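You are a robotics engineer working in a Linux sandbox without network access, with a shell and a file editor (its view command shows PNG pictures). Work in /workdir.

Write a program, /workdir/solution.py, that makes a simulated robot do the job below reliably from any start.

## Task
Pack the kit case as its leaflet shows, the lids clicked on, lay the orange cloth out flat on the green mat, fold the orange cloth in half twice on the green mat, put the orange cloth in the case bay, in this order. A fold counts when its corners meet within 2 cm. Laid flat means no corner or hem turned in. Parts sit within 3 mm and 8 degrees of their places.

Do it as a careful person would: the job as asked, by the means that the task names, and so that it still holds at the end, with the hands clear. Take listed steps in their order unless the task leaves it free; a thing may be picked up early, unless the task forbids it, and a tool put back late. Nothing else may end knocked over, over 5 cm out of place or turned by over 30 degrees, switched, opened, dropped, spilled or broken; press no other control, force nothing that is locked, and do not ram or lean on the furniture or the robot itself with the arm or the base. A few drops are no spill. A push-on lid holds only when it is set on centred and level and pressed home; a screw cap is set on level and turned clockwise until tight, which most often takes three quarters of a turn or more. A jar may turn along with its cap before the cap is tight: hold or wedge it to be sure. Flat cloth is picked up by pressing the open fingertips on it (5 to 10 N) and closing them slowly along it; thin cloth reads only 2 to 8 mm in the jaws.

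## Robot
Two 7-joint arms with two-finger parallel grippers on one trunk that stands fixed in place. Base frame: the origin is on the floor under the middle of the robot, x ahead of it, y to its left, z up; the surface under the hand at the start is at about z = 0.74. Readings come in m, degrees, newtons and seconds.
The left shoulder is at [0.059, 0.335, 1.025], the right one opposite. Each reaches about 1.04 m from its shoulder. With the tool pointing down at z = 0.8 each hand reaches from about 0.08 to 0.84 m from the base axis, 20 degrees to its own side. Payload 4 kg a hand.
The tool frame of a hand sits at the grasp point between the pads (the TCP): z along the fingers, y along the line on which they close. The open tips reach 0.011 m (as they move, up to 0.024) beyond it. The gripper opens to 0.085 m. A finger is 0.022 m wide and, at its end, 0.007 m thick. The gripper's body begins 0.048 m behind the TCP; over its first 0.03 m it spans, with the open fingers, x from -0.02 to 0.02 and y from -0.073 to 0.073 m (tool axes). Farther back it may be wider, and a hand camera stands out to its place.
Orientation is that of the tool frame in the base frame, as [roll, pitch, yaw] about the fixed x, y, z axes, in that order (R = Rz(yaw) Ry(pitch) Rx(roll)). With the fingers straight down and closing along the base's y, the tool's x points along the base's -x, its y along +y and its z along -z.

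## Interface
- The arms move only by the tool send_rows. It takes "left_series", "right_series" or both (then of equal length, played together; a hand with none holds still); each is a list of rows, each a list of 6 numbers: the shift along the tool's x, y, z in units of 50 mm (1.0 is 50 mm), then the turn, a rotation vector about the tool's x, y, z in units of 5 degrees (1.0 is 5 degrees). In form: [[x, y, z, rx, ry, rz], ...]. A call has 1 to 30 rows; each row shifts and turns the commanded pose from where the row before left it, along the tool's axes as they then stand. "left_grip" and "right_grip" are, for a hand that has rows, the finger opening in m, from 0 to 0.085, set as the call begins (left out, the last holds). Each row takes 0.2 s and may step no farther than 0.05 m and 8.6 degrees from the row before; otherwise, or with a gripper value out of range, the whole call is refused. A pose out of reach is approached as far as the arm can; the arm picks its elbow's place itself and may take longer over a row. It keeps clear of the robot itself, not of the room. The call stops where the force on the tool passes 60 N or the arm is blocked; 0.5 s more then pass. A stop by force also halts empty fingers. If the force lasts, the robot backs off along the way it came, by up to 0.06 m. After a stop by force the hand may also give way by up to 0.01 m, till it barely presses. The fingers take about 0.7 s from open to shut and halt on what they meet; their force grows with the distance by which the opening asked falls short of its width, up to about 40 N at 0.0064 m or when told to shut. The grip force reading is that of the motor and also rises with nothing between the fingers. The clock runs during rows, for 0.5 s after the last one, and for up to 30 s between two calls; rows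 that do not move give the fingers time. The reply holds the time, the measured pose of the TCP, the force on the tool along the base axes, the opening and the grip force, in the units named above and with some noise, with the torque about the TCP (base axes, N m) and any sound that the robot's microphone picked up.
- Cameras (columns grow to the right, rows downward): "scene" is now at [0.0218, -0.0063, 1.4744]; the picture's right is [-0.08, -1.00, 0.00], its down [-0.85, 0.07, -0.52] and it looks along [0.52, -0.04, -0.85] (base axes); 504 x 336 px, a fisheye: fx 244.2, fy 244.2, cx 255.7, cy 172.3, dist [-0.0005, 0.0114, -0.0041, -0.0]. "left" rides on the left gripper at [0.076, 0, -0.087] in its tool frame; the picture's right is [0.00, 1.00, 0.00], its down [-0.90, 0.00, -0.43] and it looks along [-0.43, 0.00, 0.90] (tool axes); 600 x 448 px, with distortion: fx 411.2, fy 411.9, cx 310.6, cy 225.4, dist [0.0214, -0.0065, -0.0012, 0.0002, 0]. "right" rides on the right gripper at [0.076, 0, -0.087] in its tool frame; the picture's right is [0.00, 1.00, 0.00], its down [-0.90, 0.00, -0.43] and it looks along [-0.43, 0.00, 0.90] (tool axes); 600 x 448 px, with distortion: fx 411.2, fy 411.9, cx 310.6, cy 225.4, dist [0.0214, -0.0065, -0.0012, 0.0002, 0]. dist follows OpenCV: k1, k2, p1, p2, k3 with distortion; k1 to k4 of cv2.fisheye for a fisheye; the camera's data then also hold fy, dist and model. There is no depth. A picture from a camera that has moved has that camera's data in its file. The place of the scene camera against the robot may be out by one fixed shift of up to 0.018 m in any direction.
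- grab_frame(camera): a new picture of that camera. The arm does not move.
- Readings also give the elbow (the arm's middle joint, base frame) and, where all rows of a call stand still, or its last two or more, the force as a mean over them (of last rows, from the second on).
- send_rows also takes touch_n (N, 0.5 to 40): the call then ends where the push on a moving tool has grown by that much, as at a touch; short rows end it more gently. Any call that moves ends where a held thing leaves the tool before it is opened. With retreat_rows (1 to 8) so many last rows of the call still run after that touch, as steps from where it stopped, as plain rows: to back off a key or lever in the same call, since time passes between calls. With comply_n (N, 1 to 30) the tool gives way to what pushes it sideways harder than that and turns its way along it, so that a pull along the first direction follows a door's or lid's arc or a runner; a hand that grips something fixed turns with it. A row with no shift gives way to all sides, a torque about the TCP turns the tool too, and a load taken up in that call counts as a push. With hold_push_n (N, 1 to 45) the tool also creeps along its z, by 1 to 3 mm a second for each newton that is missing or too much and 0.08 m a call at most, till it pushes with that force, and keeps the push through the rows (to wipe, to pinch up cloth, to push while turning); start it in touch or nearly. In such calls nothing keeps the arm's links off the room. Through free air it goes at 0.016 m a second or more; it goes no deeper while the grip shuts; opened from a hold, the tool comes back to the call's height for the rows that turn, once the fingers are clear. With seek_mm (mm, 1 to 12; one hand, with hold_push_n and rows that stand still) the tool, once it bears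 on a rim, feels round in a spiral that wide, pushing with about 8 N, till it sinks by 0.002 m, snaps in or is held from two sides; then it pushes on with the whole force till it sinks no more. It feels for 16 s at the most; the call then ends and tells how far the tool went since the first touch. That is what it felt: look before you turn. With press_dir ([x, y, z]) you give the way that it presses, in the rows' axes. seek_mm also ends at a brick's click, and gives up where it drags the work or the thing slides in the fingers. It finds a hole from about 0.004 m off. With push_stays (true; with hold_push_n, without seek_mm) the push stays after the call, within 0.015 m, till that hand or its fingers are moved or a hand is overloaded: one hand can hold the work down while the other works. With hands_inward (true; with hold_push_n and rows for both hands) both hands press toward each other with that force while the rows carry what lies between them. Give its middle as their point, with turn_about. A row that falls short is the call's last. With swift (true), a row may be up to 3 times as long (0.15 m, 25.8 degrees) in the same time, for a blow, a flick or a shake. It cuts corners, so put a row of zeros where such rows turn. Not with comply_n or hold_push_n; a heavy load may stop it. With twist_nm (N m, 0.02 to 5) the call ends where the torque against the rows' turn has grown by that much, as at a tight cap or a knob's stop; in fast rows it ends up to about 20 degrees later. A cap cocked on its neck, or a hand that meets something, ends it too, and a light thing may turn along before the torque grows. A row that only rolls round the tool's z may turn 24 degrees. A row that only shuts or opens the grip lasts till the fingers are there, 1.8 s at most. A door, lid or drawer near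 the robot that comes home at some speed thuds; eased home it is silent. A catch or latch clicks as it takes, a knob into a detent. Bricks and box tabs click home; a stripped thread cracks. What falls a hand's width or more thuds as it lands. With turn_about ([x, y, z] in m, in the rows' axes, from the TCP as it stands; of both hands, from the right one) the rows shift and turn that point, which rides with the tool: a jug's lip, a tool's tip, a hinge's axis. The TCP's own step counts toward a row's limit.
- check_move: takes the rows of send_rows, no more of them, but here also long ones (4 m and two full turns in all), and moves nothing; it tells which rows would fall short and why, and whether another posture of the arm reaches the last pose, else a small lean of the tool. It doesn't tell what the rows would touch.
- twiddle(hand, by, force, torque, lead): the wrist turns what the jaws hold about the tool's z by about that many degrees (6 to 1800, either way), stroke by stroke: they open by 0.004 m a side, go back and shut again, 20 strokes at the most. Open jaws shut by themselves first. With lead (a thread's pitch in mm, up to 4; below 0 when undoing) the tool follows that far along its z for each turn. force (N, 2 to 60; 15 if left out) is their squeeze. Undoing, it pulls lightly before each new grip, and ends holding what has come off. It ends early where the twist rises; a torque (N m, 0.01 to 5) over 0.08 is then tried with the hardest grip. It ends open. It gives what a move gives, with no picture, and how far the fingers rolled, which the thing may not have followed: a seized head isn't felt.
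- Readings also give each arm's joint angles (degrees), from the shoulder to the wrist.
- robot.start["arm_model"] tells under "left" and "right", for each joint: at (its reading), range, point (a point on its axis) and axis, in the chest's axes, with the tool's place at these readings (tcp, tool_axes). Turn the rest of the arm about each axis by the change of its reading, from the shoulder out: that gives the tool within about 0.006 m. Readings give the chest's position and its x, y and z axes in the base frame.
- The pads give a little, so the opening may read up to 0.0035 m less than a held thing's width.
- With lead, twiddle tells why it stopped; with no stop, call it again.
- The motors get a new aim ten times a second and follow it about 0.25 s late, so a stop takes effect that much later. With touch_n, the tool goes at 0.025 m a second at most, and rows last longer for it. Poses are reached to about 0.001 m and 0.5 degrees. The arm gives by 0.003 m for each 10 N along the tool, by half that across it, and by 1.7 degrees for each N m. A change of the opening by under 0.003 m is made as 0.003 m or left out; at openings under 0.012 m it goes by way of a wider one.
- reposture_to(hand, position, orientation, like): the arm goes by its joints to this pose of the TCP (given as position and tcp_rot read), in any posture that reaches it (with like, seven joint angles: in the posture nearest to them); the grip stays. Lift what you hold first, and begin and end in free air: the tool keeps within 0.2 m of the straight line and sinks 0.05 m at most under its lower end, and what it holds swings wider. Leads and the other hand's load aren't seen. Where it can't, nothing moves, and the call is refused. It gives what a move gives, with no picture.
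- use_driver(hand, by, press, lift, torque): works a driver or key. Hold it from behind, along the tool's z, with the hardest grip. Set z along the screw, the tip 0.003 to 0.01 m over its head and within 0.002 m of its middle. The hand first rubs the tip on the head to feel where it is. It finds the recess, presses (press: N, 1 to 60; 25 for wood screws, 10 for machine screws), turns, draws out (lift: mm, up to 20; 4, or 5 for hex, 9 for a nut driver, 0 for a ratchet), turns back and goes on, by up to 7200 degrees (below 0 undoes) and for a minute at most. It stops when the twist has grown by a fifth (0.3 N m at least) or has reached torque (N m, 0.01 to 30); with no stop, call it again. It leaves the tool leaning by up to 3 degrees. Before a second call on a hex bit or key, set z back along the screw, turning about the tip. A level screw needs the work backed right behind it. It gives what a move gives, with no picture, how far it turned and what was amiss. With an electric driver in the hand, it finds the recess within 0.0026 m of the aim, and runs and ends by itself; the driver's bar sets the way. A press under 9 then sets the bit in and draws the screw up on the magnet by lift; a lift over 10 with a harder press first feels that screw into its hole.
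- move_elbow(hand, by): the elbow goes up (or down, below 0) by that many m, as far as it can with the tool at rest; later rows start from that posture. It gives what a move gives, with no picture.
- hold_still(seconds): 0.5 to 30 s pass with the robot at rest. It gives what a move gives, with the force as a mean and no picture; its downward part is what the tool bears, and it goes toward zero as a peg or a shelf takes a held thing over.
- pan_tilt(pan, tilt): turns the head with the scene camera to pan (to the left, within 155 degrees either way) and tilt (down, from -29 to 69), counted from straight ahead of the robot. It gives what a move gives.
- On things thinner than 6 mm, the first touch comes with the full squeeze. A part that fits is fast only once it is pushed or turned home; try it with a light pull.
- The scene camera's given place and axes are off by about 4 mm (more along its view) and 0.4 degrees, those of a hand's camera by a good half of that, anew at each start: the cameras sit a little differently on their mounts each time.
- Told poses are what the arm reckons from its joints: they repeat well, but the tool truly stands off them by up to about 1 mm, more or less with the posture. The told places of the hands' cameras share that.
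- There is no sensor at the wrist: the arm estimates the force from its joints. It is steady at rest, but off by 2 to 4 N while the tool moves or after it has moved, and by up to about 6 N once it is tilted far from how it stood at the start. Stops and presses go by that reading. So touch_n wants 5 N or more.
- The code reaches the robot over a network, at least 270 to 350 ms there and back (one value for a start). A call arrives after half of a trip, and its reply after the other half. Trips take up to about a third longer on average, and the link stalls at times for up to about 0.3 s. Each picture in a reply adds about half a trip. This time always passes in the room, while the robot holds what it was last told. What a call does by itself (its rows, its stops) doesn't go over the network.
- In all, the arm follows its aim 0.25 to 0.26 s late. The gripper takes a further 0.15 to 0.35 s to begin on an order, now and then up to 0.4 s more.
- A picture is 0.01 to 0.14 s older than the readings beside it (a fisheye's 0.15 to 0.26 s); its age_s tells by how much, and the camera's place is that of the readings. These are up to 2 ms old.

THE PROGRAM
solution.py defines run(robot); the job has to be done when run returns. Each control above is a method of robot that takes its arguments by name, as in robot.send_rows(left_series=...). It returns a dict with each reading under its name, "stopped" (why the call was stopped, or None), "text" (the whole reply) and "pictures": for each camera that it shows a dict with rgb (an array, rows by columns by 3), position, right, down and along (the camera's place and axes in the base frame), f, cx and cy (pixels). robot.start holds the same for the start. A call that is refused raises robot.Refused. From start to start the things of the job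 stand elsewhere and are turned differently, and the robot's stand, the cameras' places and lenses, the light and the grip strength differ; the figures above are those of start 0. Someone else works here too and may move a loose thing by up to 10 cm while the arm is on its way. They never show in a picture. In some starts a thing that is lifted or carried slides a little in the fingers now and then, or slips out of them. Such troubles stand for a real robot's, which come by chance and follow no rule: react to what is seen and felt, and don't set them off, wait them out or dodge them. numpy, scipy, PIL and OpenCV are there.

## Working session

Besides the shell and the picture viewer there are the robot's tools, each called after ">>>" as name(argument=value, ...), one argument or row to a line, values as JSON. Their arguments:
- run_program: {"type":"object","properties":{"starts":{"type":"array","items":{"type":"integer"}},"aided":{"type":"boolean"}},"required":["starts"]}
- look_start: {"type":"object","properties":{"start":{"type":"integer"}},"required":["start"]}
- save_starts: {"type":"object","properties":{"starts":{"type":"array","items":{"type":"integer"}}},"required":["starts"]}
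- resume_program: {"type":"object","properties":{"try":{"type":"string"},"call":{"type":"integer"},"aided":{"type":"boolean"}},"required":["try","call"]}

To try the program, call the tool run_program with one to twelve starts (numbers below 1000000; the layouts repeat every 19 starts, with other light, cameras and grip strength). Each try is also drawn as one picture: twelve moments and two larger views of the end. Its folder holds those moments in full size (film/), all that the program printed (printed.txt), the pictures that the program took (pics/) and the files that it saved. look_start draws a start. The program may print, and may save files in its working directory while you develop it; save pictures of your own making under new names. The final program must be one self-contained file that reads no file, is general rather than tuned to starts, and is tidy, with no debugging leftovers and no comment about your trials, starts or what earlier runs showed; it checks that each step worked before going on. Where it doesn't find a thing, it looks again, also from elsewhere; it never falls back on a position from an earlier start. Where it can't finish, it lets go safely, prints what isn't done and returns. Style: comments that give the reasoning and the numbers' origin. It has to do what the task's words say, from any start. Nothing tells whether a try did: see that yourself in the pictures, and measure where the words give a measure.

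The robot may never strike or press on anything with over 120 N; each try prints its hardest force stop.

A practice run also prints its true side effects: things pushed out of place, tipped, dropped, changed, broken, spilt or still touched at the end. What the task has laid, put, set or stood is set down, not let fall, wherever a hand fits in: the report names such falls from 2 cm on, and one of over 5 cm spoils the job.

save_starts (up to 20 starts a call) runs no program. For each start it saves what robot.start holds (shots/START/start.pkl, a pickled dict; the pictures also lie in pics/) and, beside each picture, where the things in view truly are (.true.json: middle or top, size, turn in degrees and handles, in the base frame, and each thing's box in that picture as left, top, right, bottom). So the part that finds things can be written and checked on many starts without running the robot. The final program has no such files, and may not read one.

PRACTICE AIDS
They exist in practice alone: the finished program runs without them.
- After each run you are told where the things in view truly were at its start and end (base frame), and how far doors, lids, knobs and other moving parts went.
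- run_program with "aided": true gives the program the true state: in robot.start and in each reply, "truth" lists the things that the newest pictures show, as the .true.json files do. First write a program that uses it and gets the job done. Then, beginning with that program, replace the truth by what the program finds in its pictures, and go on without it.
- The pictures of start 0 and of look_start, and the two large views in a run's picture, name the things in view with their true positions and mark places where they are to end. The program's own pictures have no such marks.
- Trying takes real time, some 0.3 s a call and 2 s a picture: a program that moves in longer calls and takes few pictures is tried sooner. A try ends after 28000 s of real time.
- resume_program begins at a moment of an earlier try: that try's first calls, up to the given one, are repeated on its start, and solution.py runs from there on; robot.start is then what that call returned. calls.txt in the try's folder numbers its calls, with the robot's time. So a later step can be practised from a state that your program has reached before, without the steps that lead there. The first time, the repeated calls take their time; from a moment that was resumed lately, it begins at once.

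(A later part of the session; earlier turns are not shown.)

```bash
cd /workdir; cp -r src src_047; python dev/sum.py 047; wc -l src/*.py dev/hook.py
```

```text
78 0.30 <206:the left hand did not get its corner> 0.33 LAY154 0.95 0.95 [269:0.96 z6 f53] [280:0.97 z6 f53] [293:1.01 z7 f5] <305:stopped in row 2 (left hand): the held thing left the tool; th> 0.93 0.95 [333:1.00 z7 f6] [353:0.53 F1 20,14]
81 0.27 LAY166 0.79 0.80 0.82 0.82 [238:1.00 z4 f7] [257:0.51 F1 6,44] <266:the pinch caught too little> [271:0.49 F1 5,45] [295:0.26 F2 39] [322:BAY F2 31]
82 0.22 LAY107 0.58 0.61 0.75 0.74 [245:1.00 z2 f4] [266:0.51 F1 10,5] [288:0.26 F2 21] [312:BAY F2 22]
83 0.27 LAY143 0.82 0.83 0.85 [228:1.01 z4 f11] <240:stopped in row 2 (left hand): the held thing left the tool; th> 0.92 0.94 [268:0.98 z4 f14] [281:0.99 z4 f10] [292:1.00 z4 f10] <304:stopped in row 2 (right hand): the held thing left the tool; t> 0.92 [321:1.01 z4 f11] [340:0.51 F1 4,10] <349:the pinch caught too little> [354:0.50 F1 1,9] <364:the pinch caught too little> [369:0.50 F1 2,10] [391:0.25 F2 15] [418:BAY F2 10]
84 0.25 LAY147 0.37 LAY306 0.60 0.62 0.69 0.70 0.72 0.72 0.84 0.84 0.93 0.94 [340:1.01 z2 f7] [361:0.52 F1 5,5] <371:the pinch caught too little> [376:0.50 F1 4,8] <386:the pinch caught too little> [391:0.50 F1 5,18] 0.30
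85 <107:the yellow lid is not in the jaws> 0.27 <197:the right hand did not get its corner> 0.30 LAY125 0.67 0.67 0.81 0.81 [282:1.01 z14 f5] [301:0.52 F1 15,32] <310:the pinch caught too little> [315:0.52 F1 16,36] <325:the pinch caught too little> [330:0.53 F1 17,37] 0.31
86 0.23 LAY121 0.47 LAY88 0.53 0.55 0.56 0.55 0.76 0.87 [291:0.98 z8 f11] [302:0.99 z8 f8] [320:0.51 F1 9,10] <330:the pinch caught too little> [335:0.50 F1 19,11] <345:the pinch caught too little> [350:0.50 F1 8,9] [372:0.25 F2 19] [396:BAY F2 146]
87 0.20 LAY94 0.37 LAY88 0.84 0.86 0.88 0.88 [262:1.00 z4 f8] 0.50 <291:the pinch caught too little> 0.49 0.32
89 <56:the fingers met something on their way to the yellow pot> 0.22 LAY121 0.34 <236:stopped in row 14 (left hand): the held thing left the tool; t> 0.27 <262:the right hand did not get its corner> 0.26 LAY103 0.37 LAY81 0.44 <339:the left hand did not get its corner> 0.43 <354:the left hand did not get its corner> 0.42 <377:the left hand did not get its corner> 0.41 <393:the left hand did not get its corner>
91 <125:stopped in row 3 (left hand): the held thing left the tool; th> 0.28 LAY118 0.72 0.83 0.87 0.86 [270:1.01 z1 f6] [290:0.51 F1 5,5] [311:0.25 F2 14] [335:BAY F2 25]
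93 0.26 <169:the left hand did not get its corner> 0.28 LAY309 0.50 0.50 0.52 0.52 0.51 0.52 0.46 LAY104 0.66 0.67 [344:1.00 z6 f4] [355:1.01 z6 f7] [368:1.00 z6 f6] [379:1.00 z6 f6] [398:0.52 F1 5,10] [419:0.26 F2 24] [446:BAY F2 18]
94 <74:the blue pot is not in the jaws> <95:stopped in row 4 (left hand): the held thing left the tool; th> <123:the blue pot is not to be found> <126:blue pot could not be packed>
   63 src/00_head.py
  176 src/10_motion.py
  247 src/20_vision.py
  201 src/25_things.py
   75 src/28_eyes.py
  254 src/30_kit.py
  121 src/35_outline.py
  464 src/40_cloth.py
   27 src/90_main.py
   33 dev/hook.py
 1661 total
```

```bash
cd /workdir; cat src/40_cloth.py
```

```text
# ---------------------------------------------------------------------------------- handling the cloth

JAWS = 0.046                                # less cloth between the pads may be too stiff to buckle up
BITE = 0.040                                # from a corner to the pinch; nearer, its tip would stay curled
PRESS = 9                                   # newtons on the cloth while the jaws close
ONE_LAYER, TWO_LAYERS = 0.0014, 0.0029      # the least that a pinched ridge reads; a mere hem reads less
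INSET = 0.016                               # hem to the middle of a finger, which is 22 mm wide
NARROW = CLOTH[0] / 4 - 0.020               # half the spacing of the hands on the folded cloth
CAMERAS_OUT = {'left': 270, 'right': -270}  # hands side by side, jaws closing along x
CAMERAS_AHEAD = {'left': 180, 'right': -180}    # jaws closing along the line between the hands


class Cloth:
    """Spreads, folds and stows the cloth.  All three use one move: pinch it at two points, let it
    hang from them so that its own weight straightens it, and lay it down trailing behind them.
    """

    def __init__(self, arms, eyes, mat, case):
        self.arms, self.eyes, self.mat, self.case = arms, eyes, mat, case
        self.edge = mat[0] - MAT[0] / 2 - 0.015         # the bench ends just before the mat
        self.plan = Plan((self.edge, mat[1] - 0.32), mat + vec(0.30, 0.32), 0.001)
        self.missed = []                                # corners that could not be pinched
        self.folds = self.thin_pinches = 0
        self.start_afresh()

    def start_afresh(self, draped=()):
        """Forget what was tried.  Sides and corners are noted by their inward bearings."""
        self.draped, self.last_gain, self.best_area = list(draped), 0, 0

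    # ---- looking

    def outline(self, views, plan):
        return Outline(views, [view.colour('cloth') * ~self.case.covers(view) for view in views], plan)

    def look(self):
        """From over the mat, and from further places while some or all of the cloth is out of view."""
        self.arms.rise(HANDS, 0.82)
        self.arms.move({'left': self.arms.rest('left'), 'right': self.eyes.above('right', self.mat)},
                       dict.fromkeys(HANDS, WIDE), speed=0.24, settle=1)
        self.arms.keep_posture('left')
        views, outline = [self.eyes.look('right')], None
        for shift in ((-0.12, -0.12), (-0.12, 0.12), (0.08, 0)):
            place = self.mat + shift
            with contextlib.suppress(Trouble):
                outline = self.outline(views, self.plan)
                hidden = outline.points[outline.cut_off & (outline.points[:, 0] > self.edge + 0.005)]
                if not len(hidden):
                    break
                place = np.clip(hidden[len(hidden) // 2], self.mat - 0.12, self.mat + 0.12)
            views.append(self.eyes.overhead('right', place))
        return outline or self.outline(views, self.plan)

    def on_mat(self, sheet):
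        corners = sheet.xy + turned(rectangle(sheet.size), sheet.yaw)
        return (abs(corners - self.mat) < MAT / 2).all()

    def lies_as(self, sheet, size, flaw):
        return self.on_mat(sheet) and sheet.flaw < flaw and abs(sheet.size - size).max() < 0.012

    # ---- moves

    def press_on(self, spots, opening):
        self.arms.move({hand: shifted(p, z=0.02) for hand, p in spots.items()},
                       dict.fromkeys(spots, opening), speed=0.12)
        for hand, p in spots.items():
            self.arms.go(hand, shifted(p, z=-0.01), speed=0.025, touch_n=5)
        self.arms.play({hand: [self.arms.pose(hand)] * 3 for hand in spots}, hold_push_n=PRESS)

    def pick_up(self, hands):
        self.arms.move({hand: shifted(self.arms.pose(hand), z=0.015) for hand in hands},
                       dict.fromkeys(hands, 0), speed=0.05)
        say('GRIP', [self.arms.width(hand) for hand in hands])
        self.check_hold(hands)

    def check_hold(self, hands):
        for hand in hands:
            if not ONE_LAYER < self.arms.width(hand) < 0.02:
                raise Trouble(f'the {hand} hand does not hold the cloth')

    def pinch(self, spots, opening=JAWS, least=ONE_LAYER):
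        """The slow closing under pressure leaves the grip loose, so the last of it is a plain one.

        If it caught too little, the fingers open under pressure, which smooths the ridge out again.
        """
        arms = self.arms
        self.press_on(spots, opening)
        arms.hold(dict.fromkeys(spots, 0.009), 2, hold_push_n=PRESS)
        arms.hold(dict.fromkeys(spots, 0), 2)
        if min(map(arms.width, spots)) < least:
            say('GRIP thin', [arms.width(hand) for hand in spots])
            arms.hold(dict.fromkeys(spots, opening + 0.004), 3, hold_push_n=PRESS)
            raise Trouble('the pinch caught too little')
        self.pick_up(spots)

    def come_over(self, at, opening):
        """To 6 cm over a pair of spots.  at(z, wider) gives it; the hands come in wide apart."""
        self.arms.move({hand: reachable(hand, p) for hand, p in at(0.89, 0.035).items()},
                       dict.fromkeys(HANDS, opening), speed=0.24)
        line = unit((at(TABLE, 0)['left'] - at(TABLE, 0)['right'])[:2])
        spots = {hand: reachable(hand, p, line if opening else None) for hand, p in at(TABLE, 0).items()}
        self.arms.move({hand: reachable(hand, shifted(p, z=0.06)) for hand, p in spots.items()})
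        return spots

    def let_go(self, hands=HANDS):
        arms = self.arms
        arms.hold({hand: np.clip(arms.width(hand), 0.03, WIDE) for hand in hands}, 2)
        arms.move({hand: reachable(hand, shifted(arms.pose(hand), (0.01, 0), 0.075)) for hand in hands}, speed=0.1)

    @staticmethod
    def pair(xy, z, half, across=90, tilt=0, yaws=CAMERAS_OUT):
        """The hands at the ends of a level bar that points from the right one to the left one.

        They turn with the bar, and tilt away from each other to make room for their wrists.
        """
        way = heading(across)
        return {hand: pose(xy + SIDE[hand] * half * way, z, yaws[hand] + across - 90, -SIDE[hand] * lean * way)
                for hand, lean in zip(HANDS, np.broadcast_to(tilt, 2))}

    @staticmethod
    def room_tilt(half):
        """The tilt that keeps two grippers apart, however they are turned."""
        return np.interp(half, [0.05, 0.07], [18, 10])

    def carry(self, *stops, speed=0.15, settle=0, **options):
        """Through these pairs of poses.  The bar turns about its middle, so it keeps its length."""
        def as_bar(pair):
            left, right = pair['left'], pair['right']
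            span = left[:2] - right[:2]
            return vec(*(left + right)[:2] / 2, 90 + wrap(bearing(span) - 90), norm(span) / 2, *left[2:], *right[2:])

        def as_pair(bar):
            end = bar[3] * heading(bar[2])
            return {'left': reachable('left', vec(*bar[:2] + end, *bar[4:8])),
                    'right': reachable('right', vec(*bar[:2] - end, *bar[8:]))}

        path = [{hand: self.arms.pose(hand) for hand in HANDS}]
        for first, last in itertools.pairwise(map(as_bar, path + list(stops))):
            fine = [as_pair(first + share * (last - first)) for share in np.linspace(0, 1, 7)]
            count = max(sum(rows_between(a[hand], b[hand], speed) for a, b in itertools.pairwise(fine))
                        for hand in HANDS)
            path += [as_pair(first + share * (last - first))
                     for share in np.linspace(0, 1, max(int(np.ceil(count)), 1) + 1)[1:]]
        path = path[1:] + path[-1:] * settle
        return self.arms.play({hand: [pair[hand] for pair in path] for hand in HANDS}, **options)

    @staticmethod
    def slope(start, end, top, bottom):
        """Places and heights for laying down what hangs.  The caller makes the way about 7 cm
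        longer than the cloth, so that it trails and stays straight.
        """
        return [(end + left * (start - end), bottom + (top - bottom) * left ** 1.15)
                for left in np.linspace(1, 0, 9)]

    def draw_over_edge(self, y, half, hang, end, tilt=10, yaws=CAMERAS_OUT, low=0.765):
        """Hang the cloth before the bench and draw it up over the edge, which strokes it flat."""
        def at(x, z):
            return self.pair(vec(self.edge + x, y), z, half, 90, tilt, yaws)

        self.check_hold(HANDS)
        self.carry(at(-0.04, TABLE + hang + 0.015))
        self.carry(at(-0.04, min(TABLE + hang / 3, 0.85)), at(0.035, low + 0.013), speed=0.14)
        self.carry(at(end - 0.015, low), speed=0.12)

    def slide(self, outline, xy, across, stops):
        """Press on the cloth at two points of the line through xy, and slide xy through the stops.

        Shut fingertips grip the cloth better than the mat does, so it goes along with them.  A stop
        is a place and the line's bearing there.  On the way the fingers part a little, against ripples.
        """
        offset, half = outline.chord(xy, across)
        half = np.clip(half, 0.06, 0.105)
        tilt = np.interp(half, [0.06, 0.10], [15, 0])

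        def at(xy, across, z, wider):
            return self.pair(xy + offset * heading(across), z, half + wider, across, tilt, CAMERAS_AHEAD)

        self.press_on(self.come_over(functools.partial(at, xy, across), 0), 0)
        for count, stop in enumerate(stops, 1):
            self.carry(at(*stop, TABLE, 0.003 * count), speed=0.07, settle=1, hold_push_n=PRESS)
        self.arms.rise(HANDS, 0.82, speed=0.1)

    # ---- spreading

    @staticmethod
    def grip_on(hand, corner, depth):
        """Where to pinch a corner: best along its bisector.  Both fingers have to touch, so the hand
        can lean only about the line on which they close; it is turned where that would not reach.
        """
        def grip(turn):
            yaw = 180 * SIDE[hand] + wrap(CAMERAS_OUT[hand] + corner.inward + turn - 180)
            p = pose(corner.xy + depth * heading(corner.inward), TABLE, yaw)
            if yaw_room(hand, p) < 20:
                p[3] -= 180 * np.sign(p[3] - 180 * SIDE[hand])
            return reachable(hand, p, along=heading(p[3]))

        return min(map(grip, (0, 30, -30, 60, -60, 90)), key=lambda p: max(norm(p[4:]), 15))

    def choose_corners(self, outline, laid):
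        """The two points most likely to be the ends of one side, one for each hand."""
        corners = [corner for corner in outline.corners() if self.case.distance(corner.xy) > 0.03]
        if len(corners) < 2:
            raise Trouble('the cloth shows no two corners')
        if laid:
            # What hung lowest came over the edge last, and the lowest point is always a corner.
            corners.sort(key=lambda corner: corner.xy[0])
            corners[0] = corners[0]._replace(score=0.5 + corners[0].score / 2)

        @functools.cache
        def promise(hand, index):
            corner = corners[index]
            misses = sum(norm(corner.xy - place) < 0.025 for place in self.missed)
            lean = norm(reachable(hand, pose(corner.xy, TABLE, 0))[4:])
            return corner.score * 0.4 ** misses / (1 + (lean / 22) ** 4)

        def worth(indices):
            left, right = (corners[index] for index in indices)
            line = outline.between(left, right)
            length, run, notch = line[-1, 0], len(line) * 0.001, line[:, 1].max()
            across = wrap(bearing(left.xy - right.xy) - 75)
            # The hands need room, and neither arm can reach over the other.
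            value = promise('left', indices[0]) * promise('right', indices[1])
            value /= (1 + (across / 80) ** 8) * (1 + (0.105 / length) ** 12)
            if length > 0.93 * run and any(-0.04 < length - side < 0.01 for side in CLOTH):
                return 2 * value
            # A long way round passes another corner, and at a notch two different hems cross.
            return value / (1 + (run / 0.28) ** 4) / (1 + (notch / 0.05) ** 2)

        best = max(itertools.permutations(range(len(corners)), 2), key=worth)
        say('PAIR', [(corners[i].xy.round(3), round(corners[i].inward), round(corners[i].score, 2)) for i in best], round(worth(best), 2))
        return {hand: corners[index] for hand, index in zip(HANDS, best)}

    def take_corner(self, hand, corner):
        """Look at the corner from close by, since each pinch draws the cloth along."""
        for depth in (BITE, BITE + 0.008):
            self.arms.rise([hand], TABLE + 0.075)
            view = self.eyes.look_from(hand, shifted(self.grip_on(hand, corner, depth), z=0.085), JAWS)
            near = self.outline([view], Plan(corner.xy - 0.09, corner.xy + 0.09, 0.0005)).corners()
            near = [(found.score / (1 + (norm(found.xy - corner.xy) / 0.025) ** 2), found) for found in near]
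            likeness, found = max(near, key=lambda entry: entry[0], default=(0, None))
            if likeness < 0.08:
                break
            corner = found
            say('CORNER', hand, corner.xy.round(4), round(corner.inward), round(corner.score, 2))
            with contextlib.suppress(Trouble):
                return self.pinch({hand: self.grip_on(hand, corner, depth)})
            self.let_go([hand])
        self.missed.append(corner.xy)
        raise Trouble(f'the {hand} hand did not get its corner')

    def spread(self, corners):
        """Take two corners, pull the hem between them taut and lay the cloth from the edge on."""
        arms = self.arms

        def span():
            return arms.pose('left')[:2] - arms.pose('right')[:2]

        self.take_corner('right', corners['right'])
        here = arms.pose('right')
        toward = corners['left'].xy - here[:2]
        # To make room the hand leans away; a step aside would drag the other corner along.
        lean = np.interp(norm(toward), [0.13, 0.28], [38, 0]) * unit(unit(toward) + vec(0, 0.5))
        arms.go('right', reachable('right', pose(here[:2], here[2], here[3], lean)))
        self.take_corner('left', corners['left'])
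        self.missed = []
        turn = wrap(90 - bearing(span()))
        yaws = {hand: SIDE[hand] * np.clip(SIDE[hand] * (arms.pose(hand)[3] + turn), 60, 275) for hand in HANDS}
        middle, half = vec(self.edge + 0.12, self.mat[1]), norm(span()) / 2

        def aloft(half):
            return self.pair(middle, TABLE + CLOTH[0] + 0.015, half, 90, self.room_tilt(half) + 3, yaws)

        self.carry({hand: shifted(arms.pose(hand), z=0.07) for hand in HANDS},
                   aloft(max(half - 0.003, 0.05)), settle=1)
        self.check_hold(HANDS)
        self.carry(aloft(norm(CLOTH) / 2 - 0.012), speed=0.015, touch_n=5)
        half = norm(span()) / 2 - 0.001
        say('SPAN', round(2 * half, 3), [arms.width(hand) for hand in HANDS], [round(y) for y in yaws.values()])
        # The wider it is held, the less of it hangs: the long side, down to 21 cm from a diagonal.
        end = 0.02 + np.interp(2 * half, [CLOTH[1], norm(CLOTH)], [CLOTH[0], 0.24])
        tilt = self.room_tilt(half)
        self.draw_over_edge(middle[1], half, CLOTH[0], end, tilt, yaws)
        # Let go under tension, it would jump.
        self.carry(self.pair(vec(self.edge + end, middle[1]), TABLE + 0.008, 0.98 * half, 90, tilt, yaws),
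                   speed=0.1, settle=1)
        self.let_go()
        self.folds = 0
        self.start_afresh([0])

    def note_turn(self, angle):
        self.draped = [wrap(inward + angle) for inward in self.draped]

    def turn(self, outline, angle):
        """Turn the cloth about its middle and bring that to the mat's."""
        self.slide(outline, outline.middle, 90 - angle / 2, [(self.mat - vec(0.03, 0), 90 + angle / 2)])
        self.note_turn(angle)

    def drape(self, outline, inward):
        """Push the near part over the bench's edge and draw it back, pinned down all the while.

        Hanging, whatever was turned in falls open, and the edge strokes it flat on the way back.
        """
        rear = ((outline.points - outline.middle) @ heading(inward)).max()
        back = self.edge + 0.045 + CLOTH[0] - 0.55 * rear
        self.draped.append(inward)
        self.slide(outline, outline.middle + 0.45 * rear * heading(inward), inward + 90,
                   [(vec(x, self.mat[1]), 90) for x in (self.edge + 0.03, back)])
        self.note_turn(-inward)

    def flatten(self, outline, sheet):
        """Take the next step toward a flat cloth.  False if none is needed."""
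        def count(noted, flaw, within=45):
            return sum(abs(wrap(flaw.inward - inward)) < within for inward in noted)

        share = outline.area / CLOTH.prod()
        if share > self.best_area + 0.02:
            self.best_area, self.last_gain = share, max(len(self.draped) - 1, 0)
        sides, corners = outline.flaws(sheet)
        say('FLAWS', [(round(f.inward), round(f.missing * 1000)) for f in sides + corners], np.round(self.draped), self.last_gain)
        # A blunt corner may be turned in.  If it stays so after a drape, it is only puckered.
        unproven = [corner.inward for corner in corners
                    if corner.missing > 0.007 and not count(self.draped, corner, 70) or corner.missing > 0.014]
        sides = [side for side in sides if (side.missing > 0.008 or count(unproven, side, 70))
                 and not count(self.draped[self.last_gain:], side)]
        if share > 0.5 and sides:
            inward = min(sides, key=lambda side: abs(side.inward) + 200 * count(self.draped, side)).inward
            if abs(inward) < 30:
                self.drape(outline, inward)
            else:
                self.turn(outline, -inward if abs(inward) < 110 else -90 * np.sign(inward))
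        elif sheet.flaw > 0.02 or (sheet.size < CLOTH - 0.010).any():
            self.spread(self.choose_corners(outline, bool(self.draped)))
        elif abs(sheet.yaw) > 20 or not self.on_mat(sheet):
            self.turn(outline, -sheet.yaw)
        else:
            return False
        return True

    # ---- folding

    def topple(self, way):
        """Open, and sweep the standing ridge over with the rear fingers."""
        arms = self.arms
        arms.hold(dict.fromkeys(HANDS, 0.035), 2)
        self.carry(*({hand: pose(p[:2] + far * way, 0.758, p[3], p[4:]) for hand in HANDS for p in [arms.pose(hand)]}
                     for far in (0.01, 0.037)), speed=0.04)
        arms.rise(HANDS, 0.82)

    def fold_once(self, outline, sheet):
        """Lifted by its middle the cloth hangs in two equal halves.  It is laid down crosswise, so
        that the hands can stand side by side for the second fold.
        """
        hang, half, yaws = CLOTH[0] / 2, CLOTH[1] / 2 - INSET, {'left': 270, 'right': -90}
        xy, across = outline.halving_line(sheet, sheet.yaw)
        self.pinch(self.come_over(lambda z, wider: self.pair(xy, z, half + wider, across, 0, yaws), JAWS))
        self.folds = 1
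        top, turn = TABLE + hang + 0.01, bearing(self.mat) + 25
        way = heading(turn + 90)
        end = vec(self.edge + 0.18, self.mat[1] + 0.04) + way * hang / 2
        start = end - way * (hang + 0.07)
        self.carry(self.pair(xy, top + 0.025, half, across, 0, yaws),
                   self.pair(start, top + 0.02, half, turn, 0, yaws), settle=5)
        self.check_hold(HANDS)
        self.carry(*(self.pair(xy, z, half, turn, 0, yaws) for xy, z in self.slope(start, end, top, 0.75)[1:]),
                   speed=0.1)
        self.topple(way)

    def fold_again(self, outline, sheet):
        """The same through two layers.  In a taller ridge than 40 mm of cloth makes, the lower layer
        would lag behind the upper.  After two thin readings it is the gripper that reads low.
        """
        hang, opening, tilt = CLOTH[1] / 2, 0.040, 6
        xy, across = outline.halving_line(sheet, wrap(sheet.yaw + 45, 180) - 45)
        spots = self.come_over(lambda z, wider: self.pair(xy, z, NARROW + wider, across, tilt), opening)
        self.thin_pinches += 1
        self.pinch(spots, opening, TWO_LAYERS if self.thin_pinches <= 2 else ONE_LAYER)
        self.folds, self.thin_pinches = 2, 0
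        self.carry(self.pair(xy, TABLE + hang + 0.03, NARROW, across, tilt))
        y = self.mat[1] + 0.06
        self.draw_over_edge(y, NARROW, hang, 0.21, tilt)
        self.carry(self.pair(vec(self.edge + 0.21, y), 0.753, NARROW, 90, tilt), speed=0.1, settle=1)
        self.topple(vec(1, 0))

    # ---- stowing

    def take_folded(self, sheet):
        """Take all four layers by the far edge, which is the fold.

        A pinch from both sides would lift the top layers only.  So the near fingers pin the pile
        down and stay, while the far ones plough under its edge: the hands follow the closing.
        """
        arms, across = self.arms, 90 + wrap(sheet.yaw - 90, 180)
        way, opening = heading(across - 90), 0.040
        xy = sheet.xy + way * (sheet.size[1] / 2 - 0.034 + opening / 2)
        self.press_on(self.come_over(lambda z, wider: {
            hand: p - vec(0, 0, 0, 0, *2 * way) for hand, p in self.pair(xy, z, NARROW + wider, across, 6).items()},
            opening), opening)
        for width in np.linspace(opening, 0, 6)[1:]:
            arms.play({hand: [shifted(arms.pose(hand), -way * opening / 10)] for hand in HANDS},
                      dict.fromkeys(HANDS, width))
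        arms.hold(dict.fromkeys(HANDS, 0), 2)
        self.pick_up(HANDS)
        self.carry(self.pair(xy, 0.93, NARROW, across, 6))

    def stow(self, sheet):
        """Draw the folded cloth in over the lids, as over the bench's edge before."""
        self.take_folded(sheet)

        def at(x, z):
            return self.pair(self.case.at(vec(x, 0.003)), z, NARROW, 90 + self.case.yaw, 6)

        self.carry(at(-0.145, 0.93))
        self.carry(at(-0.14, 0.86), at(-0.10, 0.825), at(-0.04, 0.815), speed=0.1)
        self.carry(at(0.0, 0.79), at(0.035, 0.765), at(0.067, 0.757), speed=0.06, settle=1)
        self.let_go()
        self.arms.park(['right'])

    def in_bay(self):
        """The outline of the cloth on the case, whose wood has its hue but only half its saturation."""
        view = self.eyes.overhead('left', self.case.xy, WIDE)
        mask = cv2.morphologyEx(view.colour('cloth') * (view.saturation > 0.6), cv2.MORPH_OPEN, np.ones((5, 5)))
        return Outline([view], [mask], Plan(self.case.xy - 0.2, self.case.xy + 0.2, 0.001), TABLE + 0.015)

    def stowed(self, outline):
        sheet = outline.sheet()
        say('BAY', sheet.size.round(4), round(sheet.flaw, 4), (abs(self.case.local(outline.points) - BAY_MIDDLE) - BAY / 2).max(0).round(4))
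        return ((abs(self.case.local(outline.points) - BAY_MIDDLE) < BAY / 2 + 0.003).all()
                and abs(sheet.size - CLOTH / 2).max() < 0.015 and sheet.flaw < 0.02)

    def put_down(self):
        """Whatever hangs in a hand is laid on the mat before the fingers open."""
        arms = self.arms
        holding = [hand for hand in HANDS if 0.0005 < arms.width(hand) < 0.015]
        if holding and max(arms.pose(hand)[2] for hand in holding) > 0.785:
            half = max(norm(arms.pose('left')[:2] - arms.pose('right')[:2]) / 2, 0.05)
            yaws, tilt = {hand: arms.pose(hand)[3] for hand in HANDS}, self.room_tilt(half)
            arms.rise(HANDS, 1.0)
            self.carry(self.pair(self.mat - vec(0.08, 0), 1.0, half, 90, tilt, yaws),
                       self.pair(self.mat + vec(0.08, 0), 0.76, half, 90, tilt, yaws))
        self.let_go()

    def finish(self):
        """Look, and do the step that comes after what is seen; a failed one is thereby repeated."""
        for _ in range(60):
            outline = self.look()
            sheet = outline.sheet()
            say('SHEET', round(outline.area / CLOTH.prod(), 3), sheet.xy.round(4), round(sheet.yaw, 1), sheet.size.round(4), round(sheet.flaw, 4))
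            try:
                if self.folds == 2 and self.lies_as(sheet, CLOTH / 2, 0.016):
                    self.stow(sheet)
                    if self.stowed(self.in_bay()):
                        return
                    raise SystemExit('dev stop')
                elif self.folds and self.lies_as(sheet, vec(CLOTH[1], CLOTH[0] / 2), 0.016):
                    self.fold_again(outline, sheet)
                elif self.folds:
                    raise SystemExit('dev stop')
                elif not self.flatten(outline, sheet):
                    self.fold_once(outline, sheet)
            except Trouble as trouble:
                say('TROUBLE', trouble)
                self.put_down()
        raise Trouble('the cloth does not come right')
```

```bash
cd /workdir; cat src/00_head.py src/10_motion.py src/90_main.py dev/hook.py
```

```text
"""Pack the kit case, then lay the cloth flat, fold it twice and stow it in the case's bay.

Lengths are in metres, angles in degrees, all in the base frame.  The sizes of the things are
those of this kit and this cloth; where they are is always taken from the pictures.
"""
import contextlib
import functools
import itertools
from collections import namedtuple

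import cv2
import numpy as np
from scipy.ndimage import gaussian_filter1d, maximum_filter1d
from scipy.optimize import least_squares
from scipy.spatial.transform import Rotation

TABLE = 0.74                                # height of the bench and of the thin mat on it
HANDS = ('left', 'right')
SIDE = {'left': 1, 'right': -1}


class Trouble(Exception):
    """A step did not go as meant; whoever catches this looks again and repeats it."""


def vec(*values):
    return np.array(values, float)


def norm(v):
    return np.linalg.norm(v, axis=-1)


def unit(v):
    return v / max(norm(v), 1e-9)


def heading(angle):
    return vec(np.cos(np.radians(angle)), np.sin(np.radians(angle)))


def bearing(v):
    return np.degrees(np.arctan2(v[1], v[0]))


def wrap(angle, period=360):
    return (angle + period / 2) % period - period / 2


def turned(points, angle):
    c, s = heading(angle)
    return np.asarray(points) @ np.array([[c, s], [-s, c]])


def at_height(points, z):
    points = np.asarray(points, float)
    return np.concatenate([points, np.broadcast_to(z, points.shape[:-1])[..., None]], -1)


def circle(radius, count=36):
    return radius * heading(np.arange(count) * 360 / count).T


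# ---------------------------------------------------------------------------------- motion
# A pose is (x, y, z, yaw, lean x, lean y).  x, y, z is the end of the shut fingers.  The hand
# camera stands out toward yaw + 180 and the jaws close along yaw + 90.  The lean tips the
# fingers from straight down toward that horizontal direction, by its length in degrees.

TIP = 0.024                                 # the shut fingertips beyond the TCP
WRIST = 0.3335                              # fingertips to wrist centre, from the arm model
ARM = 0.26, 0.715                           # shoulder to wrist: the elbow allows 0.23 to 0.735
SHOULDER = {hand: vec(0.059, 0.335 * SIDE[hand], 1.025) for hand in HANDS}
FINGERS_DOWN = np.diag([-1.0, 1.0, -1.0])
WIDE = 0.085
ROW_TIME = 0.2
ELBOW_UP = [0, 15, 0, 90, 0, 70, 0]         # the posture with every roll joint in mid-range


def pose(xy, z, yaw, lean=(0, 0)):
    return vec(xy[0], xy[1], z, yaw, lean[0], lean[1])


def shifted(p, xy=(0, 0), z=0.0):
    return p + vec(xy[0], xy[1], z, 0, 0, 0)


def tool_frame(p):
    """The TCP's place and axes at a pose."""
    turn = Rotation.from_rotvec([p[5], -p[4], 0], degrees=True) \
        * Rotation.from_euler('z', p[3], degrees=True)
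    axes = turn.as_matrix() @ FINGERS_DOWN
    return p[:3] - TIP * axes[:, 2], axes


def stretch_of(hand, p):
    return norm(p[:3] - WRIST * tool_frame(p)[1][:, 2] - SHOULDER[hand])


def reachable(hand, p, along=None):
    """The pose, leant from or to the shoulder (or along a given line) till the arm gets there."""
    p = p.copy()
    away = unit((p[:3] - SHOULDER[hand])[:2])
    if along is not None:
        away = along * np.sign(along @ away)
    for _ in range(100):
        stretch = stretch_of(hand, p)
        if ARM[0] <= stretch <= ARM[1]:
            break
        p[4:] += 0.5 * away * np.sign(stretch - ARM[1])
    return p


def yaw_room(hand, p):
    """Degrees left before the last joint ends, which it does with the camera under the forearm."""
    middle = 180 * SIDE[hand] + bearing(p[:3] - SHOULDER[hand])
    return 170 - abs(p[3] - middle)


def rows_between(a, b, speed):
    """How many rows a move takes at that speed and at 8 degrees a row, just under the limit."""
    step = b - a
    travel = norm(step[:3]) + TIP * np.radians(norm(step[4:]))
    return max(travel / (speed * ROW_TIME), (abs(step[3]) + norm(step[4:])) / 8)


class Arms:
    """Moves the hands through poses.  Rows are worked out from the pose last read."""

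    def __init__(self, robot):
        self.robot = robot
        self.readings = dict(robot.start)
        self.yaw = {hand: 0.0 for hand in HANDS}

    def frame(self, hand):
        turn = Rotation.from_euler('xyz', self.readings[hand + '_tcp_rot'], degrees=True)
        return vec(*self.readings[hand + '_position']), turn.as_matrix()

    def pose(self, hand):
        tcp, axes = self.frame(hand)
        lean = unit(axes[:2, 2]) * np.degrees(np.arccos(np.clip(-axes[2, 2], -1, 1)))
        upright = Rotation.from_rotvec([-lean[1], lean[0], 0], degrees=True).as_matrix() @ axes
        yaw = self.yaw[hand] + wrap(bearing(-upright[:, 0]) - self.yaw[hand])
        return vec(*(tcp + TIP * axes[:, 2]), yaw, *lean)

    def width(self, hand):
        return self.readings[hand + '_grip_width']

    def push(self, hand):
        return vec(*self.readings[hand + '_contact_force'])

    def call(self, control, **arguments):
        try:
            reply = getattr(self.robot, control)(**arguments)
        except self.robot.Refused as refusal:
            raise Trouble(f'{control} was refused: {refusal}') from refusal
        self.readings.update(reply)
        return reply

    def play(self, paths, grips=None, **options):
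        """One row per pose.  Any stop but the touch that was asked for is trouble."""
        series = {}
        for hand, path in paths.items():
            frames = [self.frame(hand)] + [tool_frame(p) for p in path]
            series[hand] = [
                [*(axes.T @ (next_tcp - tcp) / 0.05).round(6).tolist(),
                 *(Rotation.from_matrix(axes.T @ next_axes).as_rotvec(degrees=True) / 5)
                 .round(6).tolist()]
                for (tcp, axes), (next_tcp, next_axes) in zip(frames, frames[1:])]
        opening = {hand + '_grip': float(width) for hand, width in (grips or {}).items()}
        count = len(path)
        for first in range(0, count, 20):       # 20 rows turn less than half way round
            rows = {hand + '_series': series[hand][first:first + 20] for hand in paths}
            reply = self.call('send_rows', **rows, **opening, **options)
            opening = {}
            for hand in paths:
                self.yaw[hand] = self.pose(hand)[3]
            if reply['stopped']:
                if 'seek_mm' in options or 'as much as was asked' in reply['stopped']:
                    return reply
                raise Trouble(reply['stopped'])
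            if 'out of reach' in reply['text']:
                raise Trouble('a hand fell short of its pose')
        return reply

    def move(self, targets, grips=None, speed=0.2, settle=0, **options):
        """Straight to the targets; then so many still rows."""
        starts = {hand: self.pose(hand) for hand in targets}
        count = max(1, *(rows_between(starts[hand], targets[hand], speed) for hand in targets))
        shares = [*np.linspace(0, 1, int(np.ceil(count)) + 1)[1:], *[1] * settle]
        paths = {hand: [starts[hand] + share * (targets[hand] - starts[hand]) for share in shares]
                 for hand in targets}
        return self.play(paths, grips, **options)

    def go(self, hand, target, grip=None, **options):
        return self.move({hand: target}, None if grip is None else {hand: grip}, **options)

    def hold(self, grips, rows=1, **options):
        """Set the fingers with the hands standing still.  A gripper may be late to begin, so wait
        till each has come to its opening or squeezes something.
        """
        ways = {hand: np.sign(width - self.width(hand)) for hand, width in grips.items()}
        for order in (grips, None, None, None):
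            before = {hand: self.width(hand) for hand in grips}
            self.play({hand: [self.pose(hand)] * rows for hand in grips}, order, **options)
            if all((width - self.width(hand)) * ways[hand] < 0.002
                   or self.readings[hand + '_finger_force'] > (8 if abs(self.width(hand) - before[hand]) < 0.001 else 25)
                   for hand, width in grips.items()):
                break

    def rise(self, hands, z, **options):
        """Straight up to a height, if not there yet."""
        poses = {hand: self.pose(hand) for hand in hands}
        targets = {hand: reachable(hand, shifted(p, z=z - p[2]))
                   for hand, p in poses.items() if p[2] < z - 0.002}
        if targets:
            self.move(targets, **options)

    @staticmethod
    def rest(hand):
        """Beside the work, high above it and out of the other arm's way."""
        return pose((0.40, 0.40 * SIDE[hand]), 1.0, 180 * SIDE[hand])

    def park(self, hands):
        self.rise(hands, 0.88)
        self.move({hand: self.rest(hand) for hand in hands}, {hand: WIDE for hand in hands})

    def unwind(self, hand):
        """To the resting pose by the joints, which also puts the elbow in its best place."""
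        tcp, _ = tool_frame(self.rest(hand))
        self.call('reposture_to', hand=hand, position=tcp.tolist(), orientation=[180, 0, 0],
                  like=ELBOW_UP)
        self.yaw[hand] = 180.0 * SIDE[hand]

    def keep_posture(self, hand):
        """The arm picks its elbow's place itself and may swing it right over.  Call this at rest."""
        if abs(self.readings[hand + '_joint angles'][2]) > 60:
            self.unwind(hand)


# ---------------------------------------------------------------------------------- the job

def run(robot):
    arms = Arms(robot)
    eyes = Eyes(arms)
    to_do = ['pack the kit', 'lay the cloth flat, fold it twice and put it in the bay']
    try:
        for hand in HANDS:
            arms.unwind(hand)
        mat, case, view = eyes.find_work()
        for hand in HANDS:
            mat = eyes.calibrate(hand, mat)
        kit = Kit(arms, eyes, case, view)
        kit.pack()
        to_do.pop(0)
        say('NOTE', 'PACKED')
        Cloth(arms, eyes, mat, kit.case).finish()
        to_do.pop(0)
    except Trouble as trouble:
        say('END', trouble)
        print(f'Stopped because {trouble}.  Not done: {"; ".join(to_do)}.')
    with contextlib.suppress(Trouble):
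        arms.park(HANDS)
    if not to_do:
        print('The kit is packed and the folded cloth lies in the bay.')




# ---- development hook (never in the final program)
import time as _t
_out=open('log.txt','w',buffering=1); _t0=_t.time(); TRUTH={}; _n=[0]
_troubles=[0]; MAX_TROUBLES=7; MAX_REAL=3600
def say(*a):
    print(*a,file=_out)
    if a and a[0]=='TROUBLE':
        _troubles[0]+=1
        if _troubles[0]>=MAX_TROUBLES: raise SystemExit('too many troubles')
_KNOWN=['clock','chest position','chest axes','head pan, tilt']+[h+'_'+k for h in HANDS for k in['position','tcp_rot','contact_force','moment','grip_width','finger_force','joint angles','elbow','mean force']]+['stops so far']
import os as _os
_last=[None]
def _pic(): return max(_os.listdir('pics'))[:-4]
_call=Arms.call
def _logged(self,control,**a):
    try: r=_call(self,control,**a)
    except Trouble as e: say('REFUSED',e); raise
    _n[0]+=1
    if _t.time()-_t0>MAX_REAL: say('END','real time up'); raise SystemExit('time')
    for t in r.get('truth',[]) or []:
        o=TRUTH.get(t['name']); TRUTH[t['name']]=t
        if 'tilt' in t and (not o or t['centre']!=o['centre'] and norm(vec(*t['centre'])-o['centre'])>.0015 or abs(t['tilt']-o['tilt'])>1) and any(k in t['name'] for k in('pot','pusher','kit case')): say('TRUTH',t['name'],t['centre'],'tilt',t['tilt'],'yaw',t['yaw'])
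    if control=='grab_frame':
        t=TRUTH.get('orange cloth'); c=(t['own_corners'],t['lies_open'],t['top_z']) if t else (); say(_n[0],'pic',a['camera'],_pic(),*(c if c!=_last[0] else ())); _last[0]=c; return r
    extra=[l[:220] for l in r['text'].split('\n') if l.split(':')[0] not in _KNOWN and 'allow a turn' not in l]
    opt={k:v for k,v in a.items() if 'series' not in k and 'grip' not in k and k not in('position','orientation','like')}
    for h in HANDS:
        if h+'_series' in a or a.get('hand')==h:
            p=self.pose(h); say(_n[0],h[0],*['%.4f'%v for v in p[:3]],*['%.0f'%v for v in p[3:]],'F',*r[h+'_contact_force'],'w',r[h+'_grip_width'],r[h+'_finger_force'],'q',*[int(v) for v in r[h+'_joint angles']],'t',r['clock'],round(_t.time()-_t0),opt or '',extra or ''); extra=None
    return r
Arms.call=_logged
```

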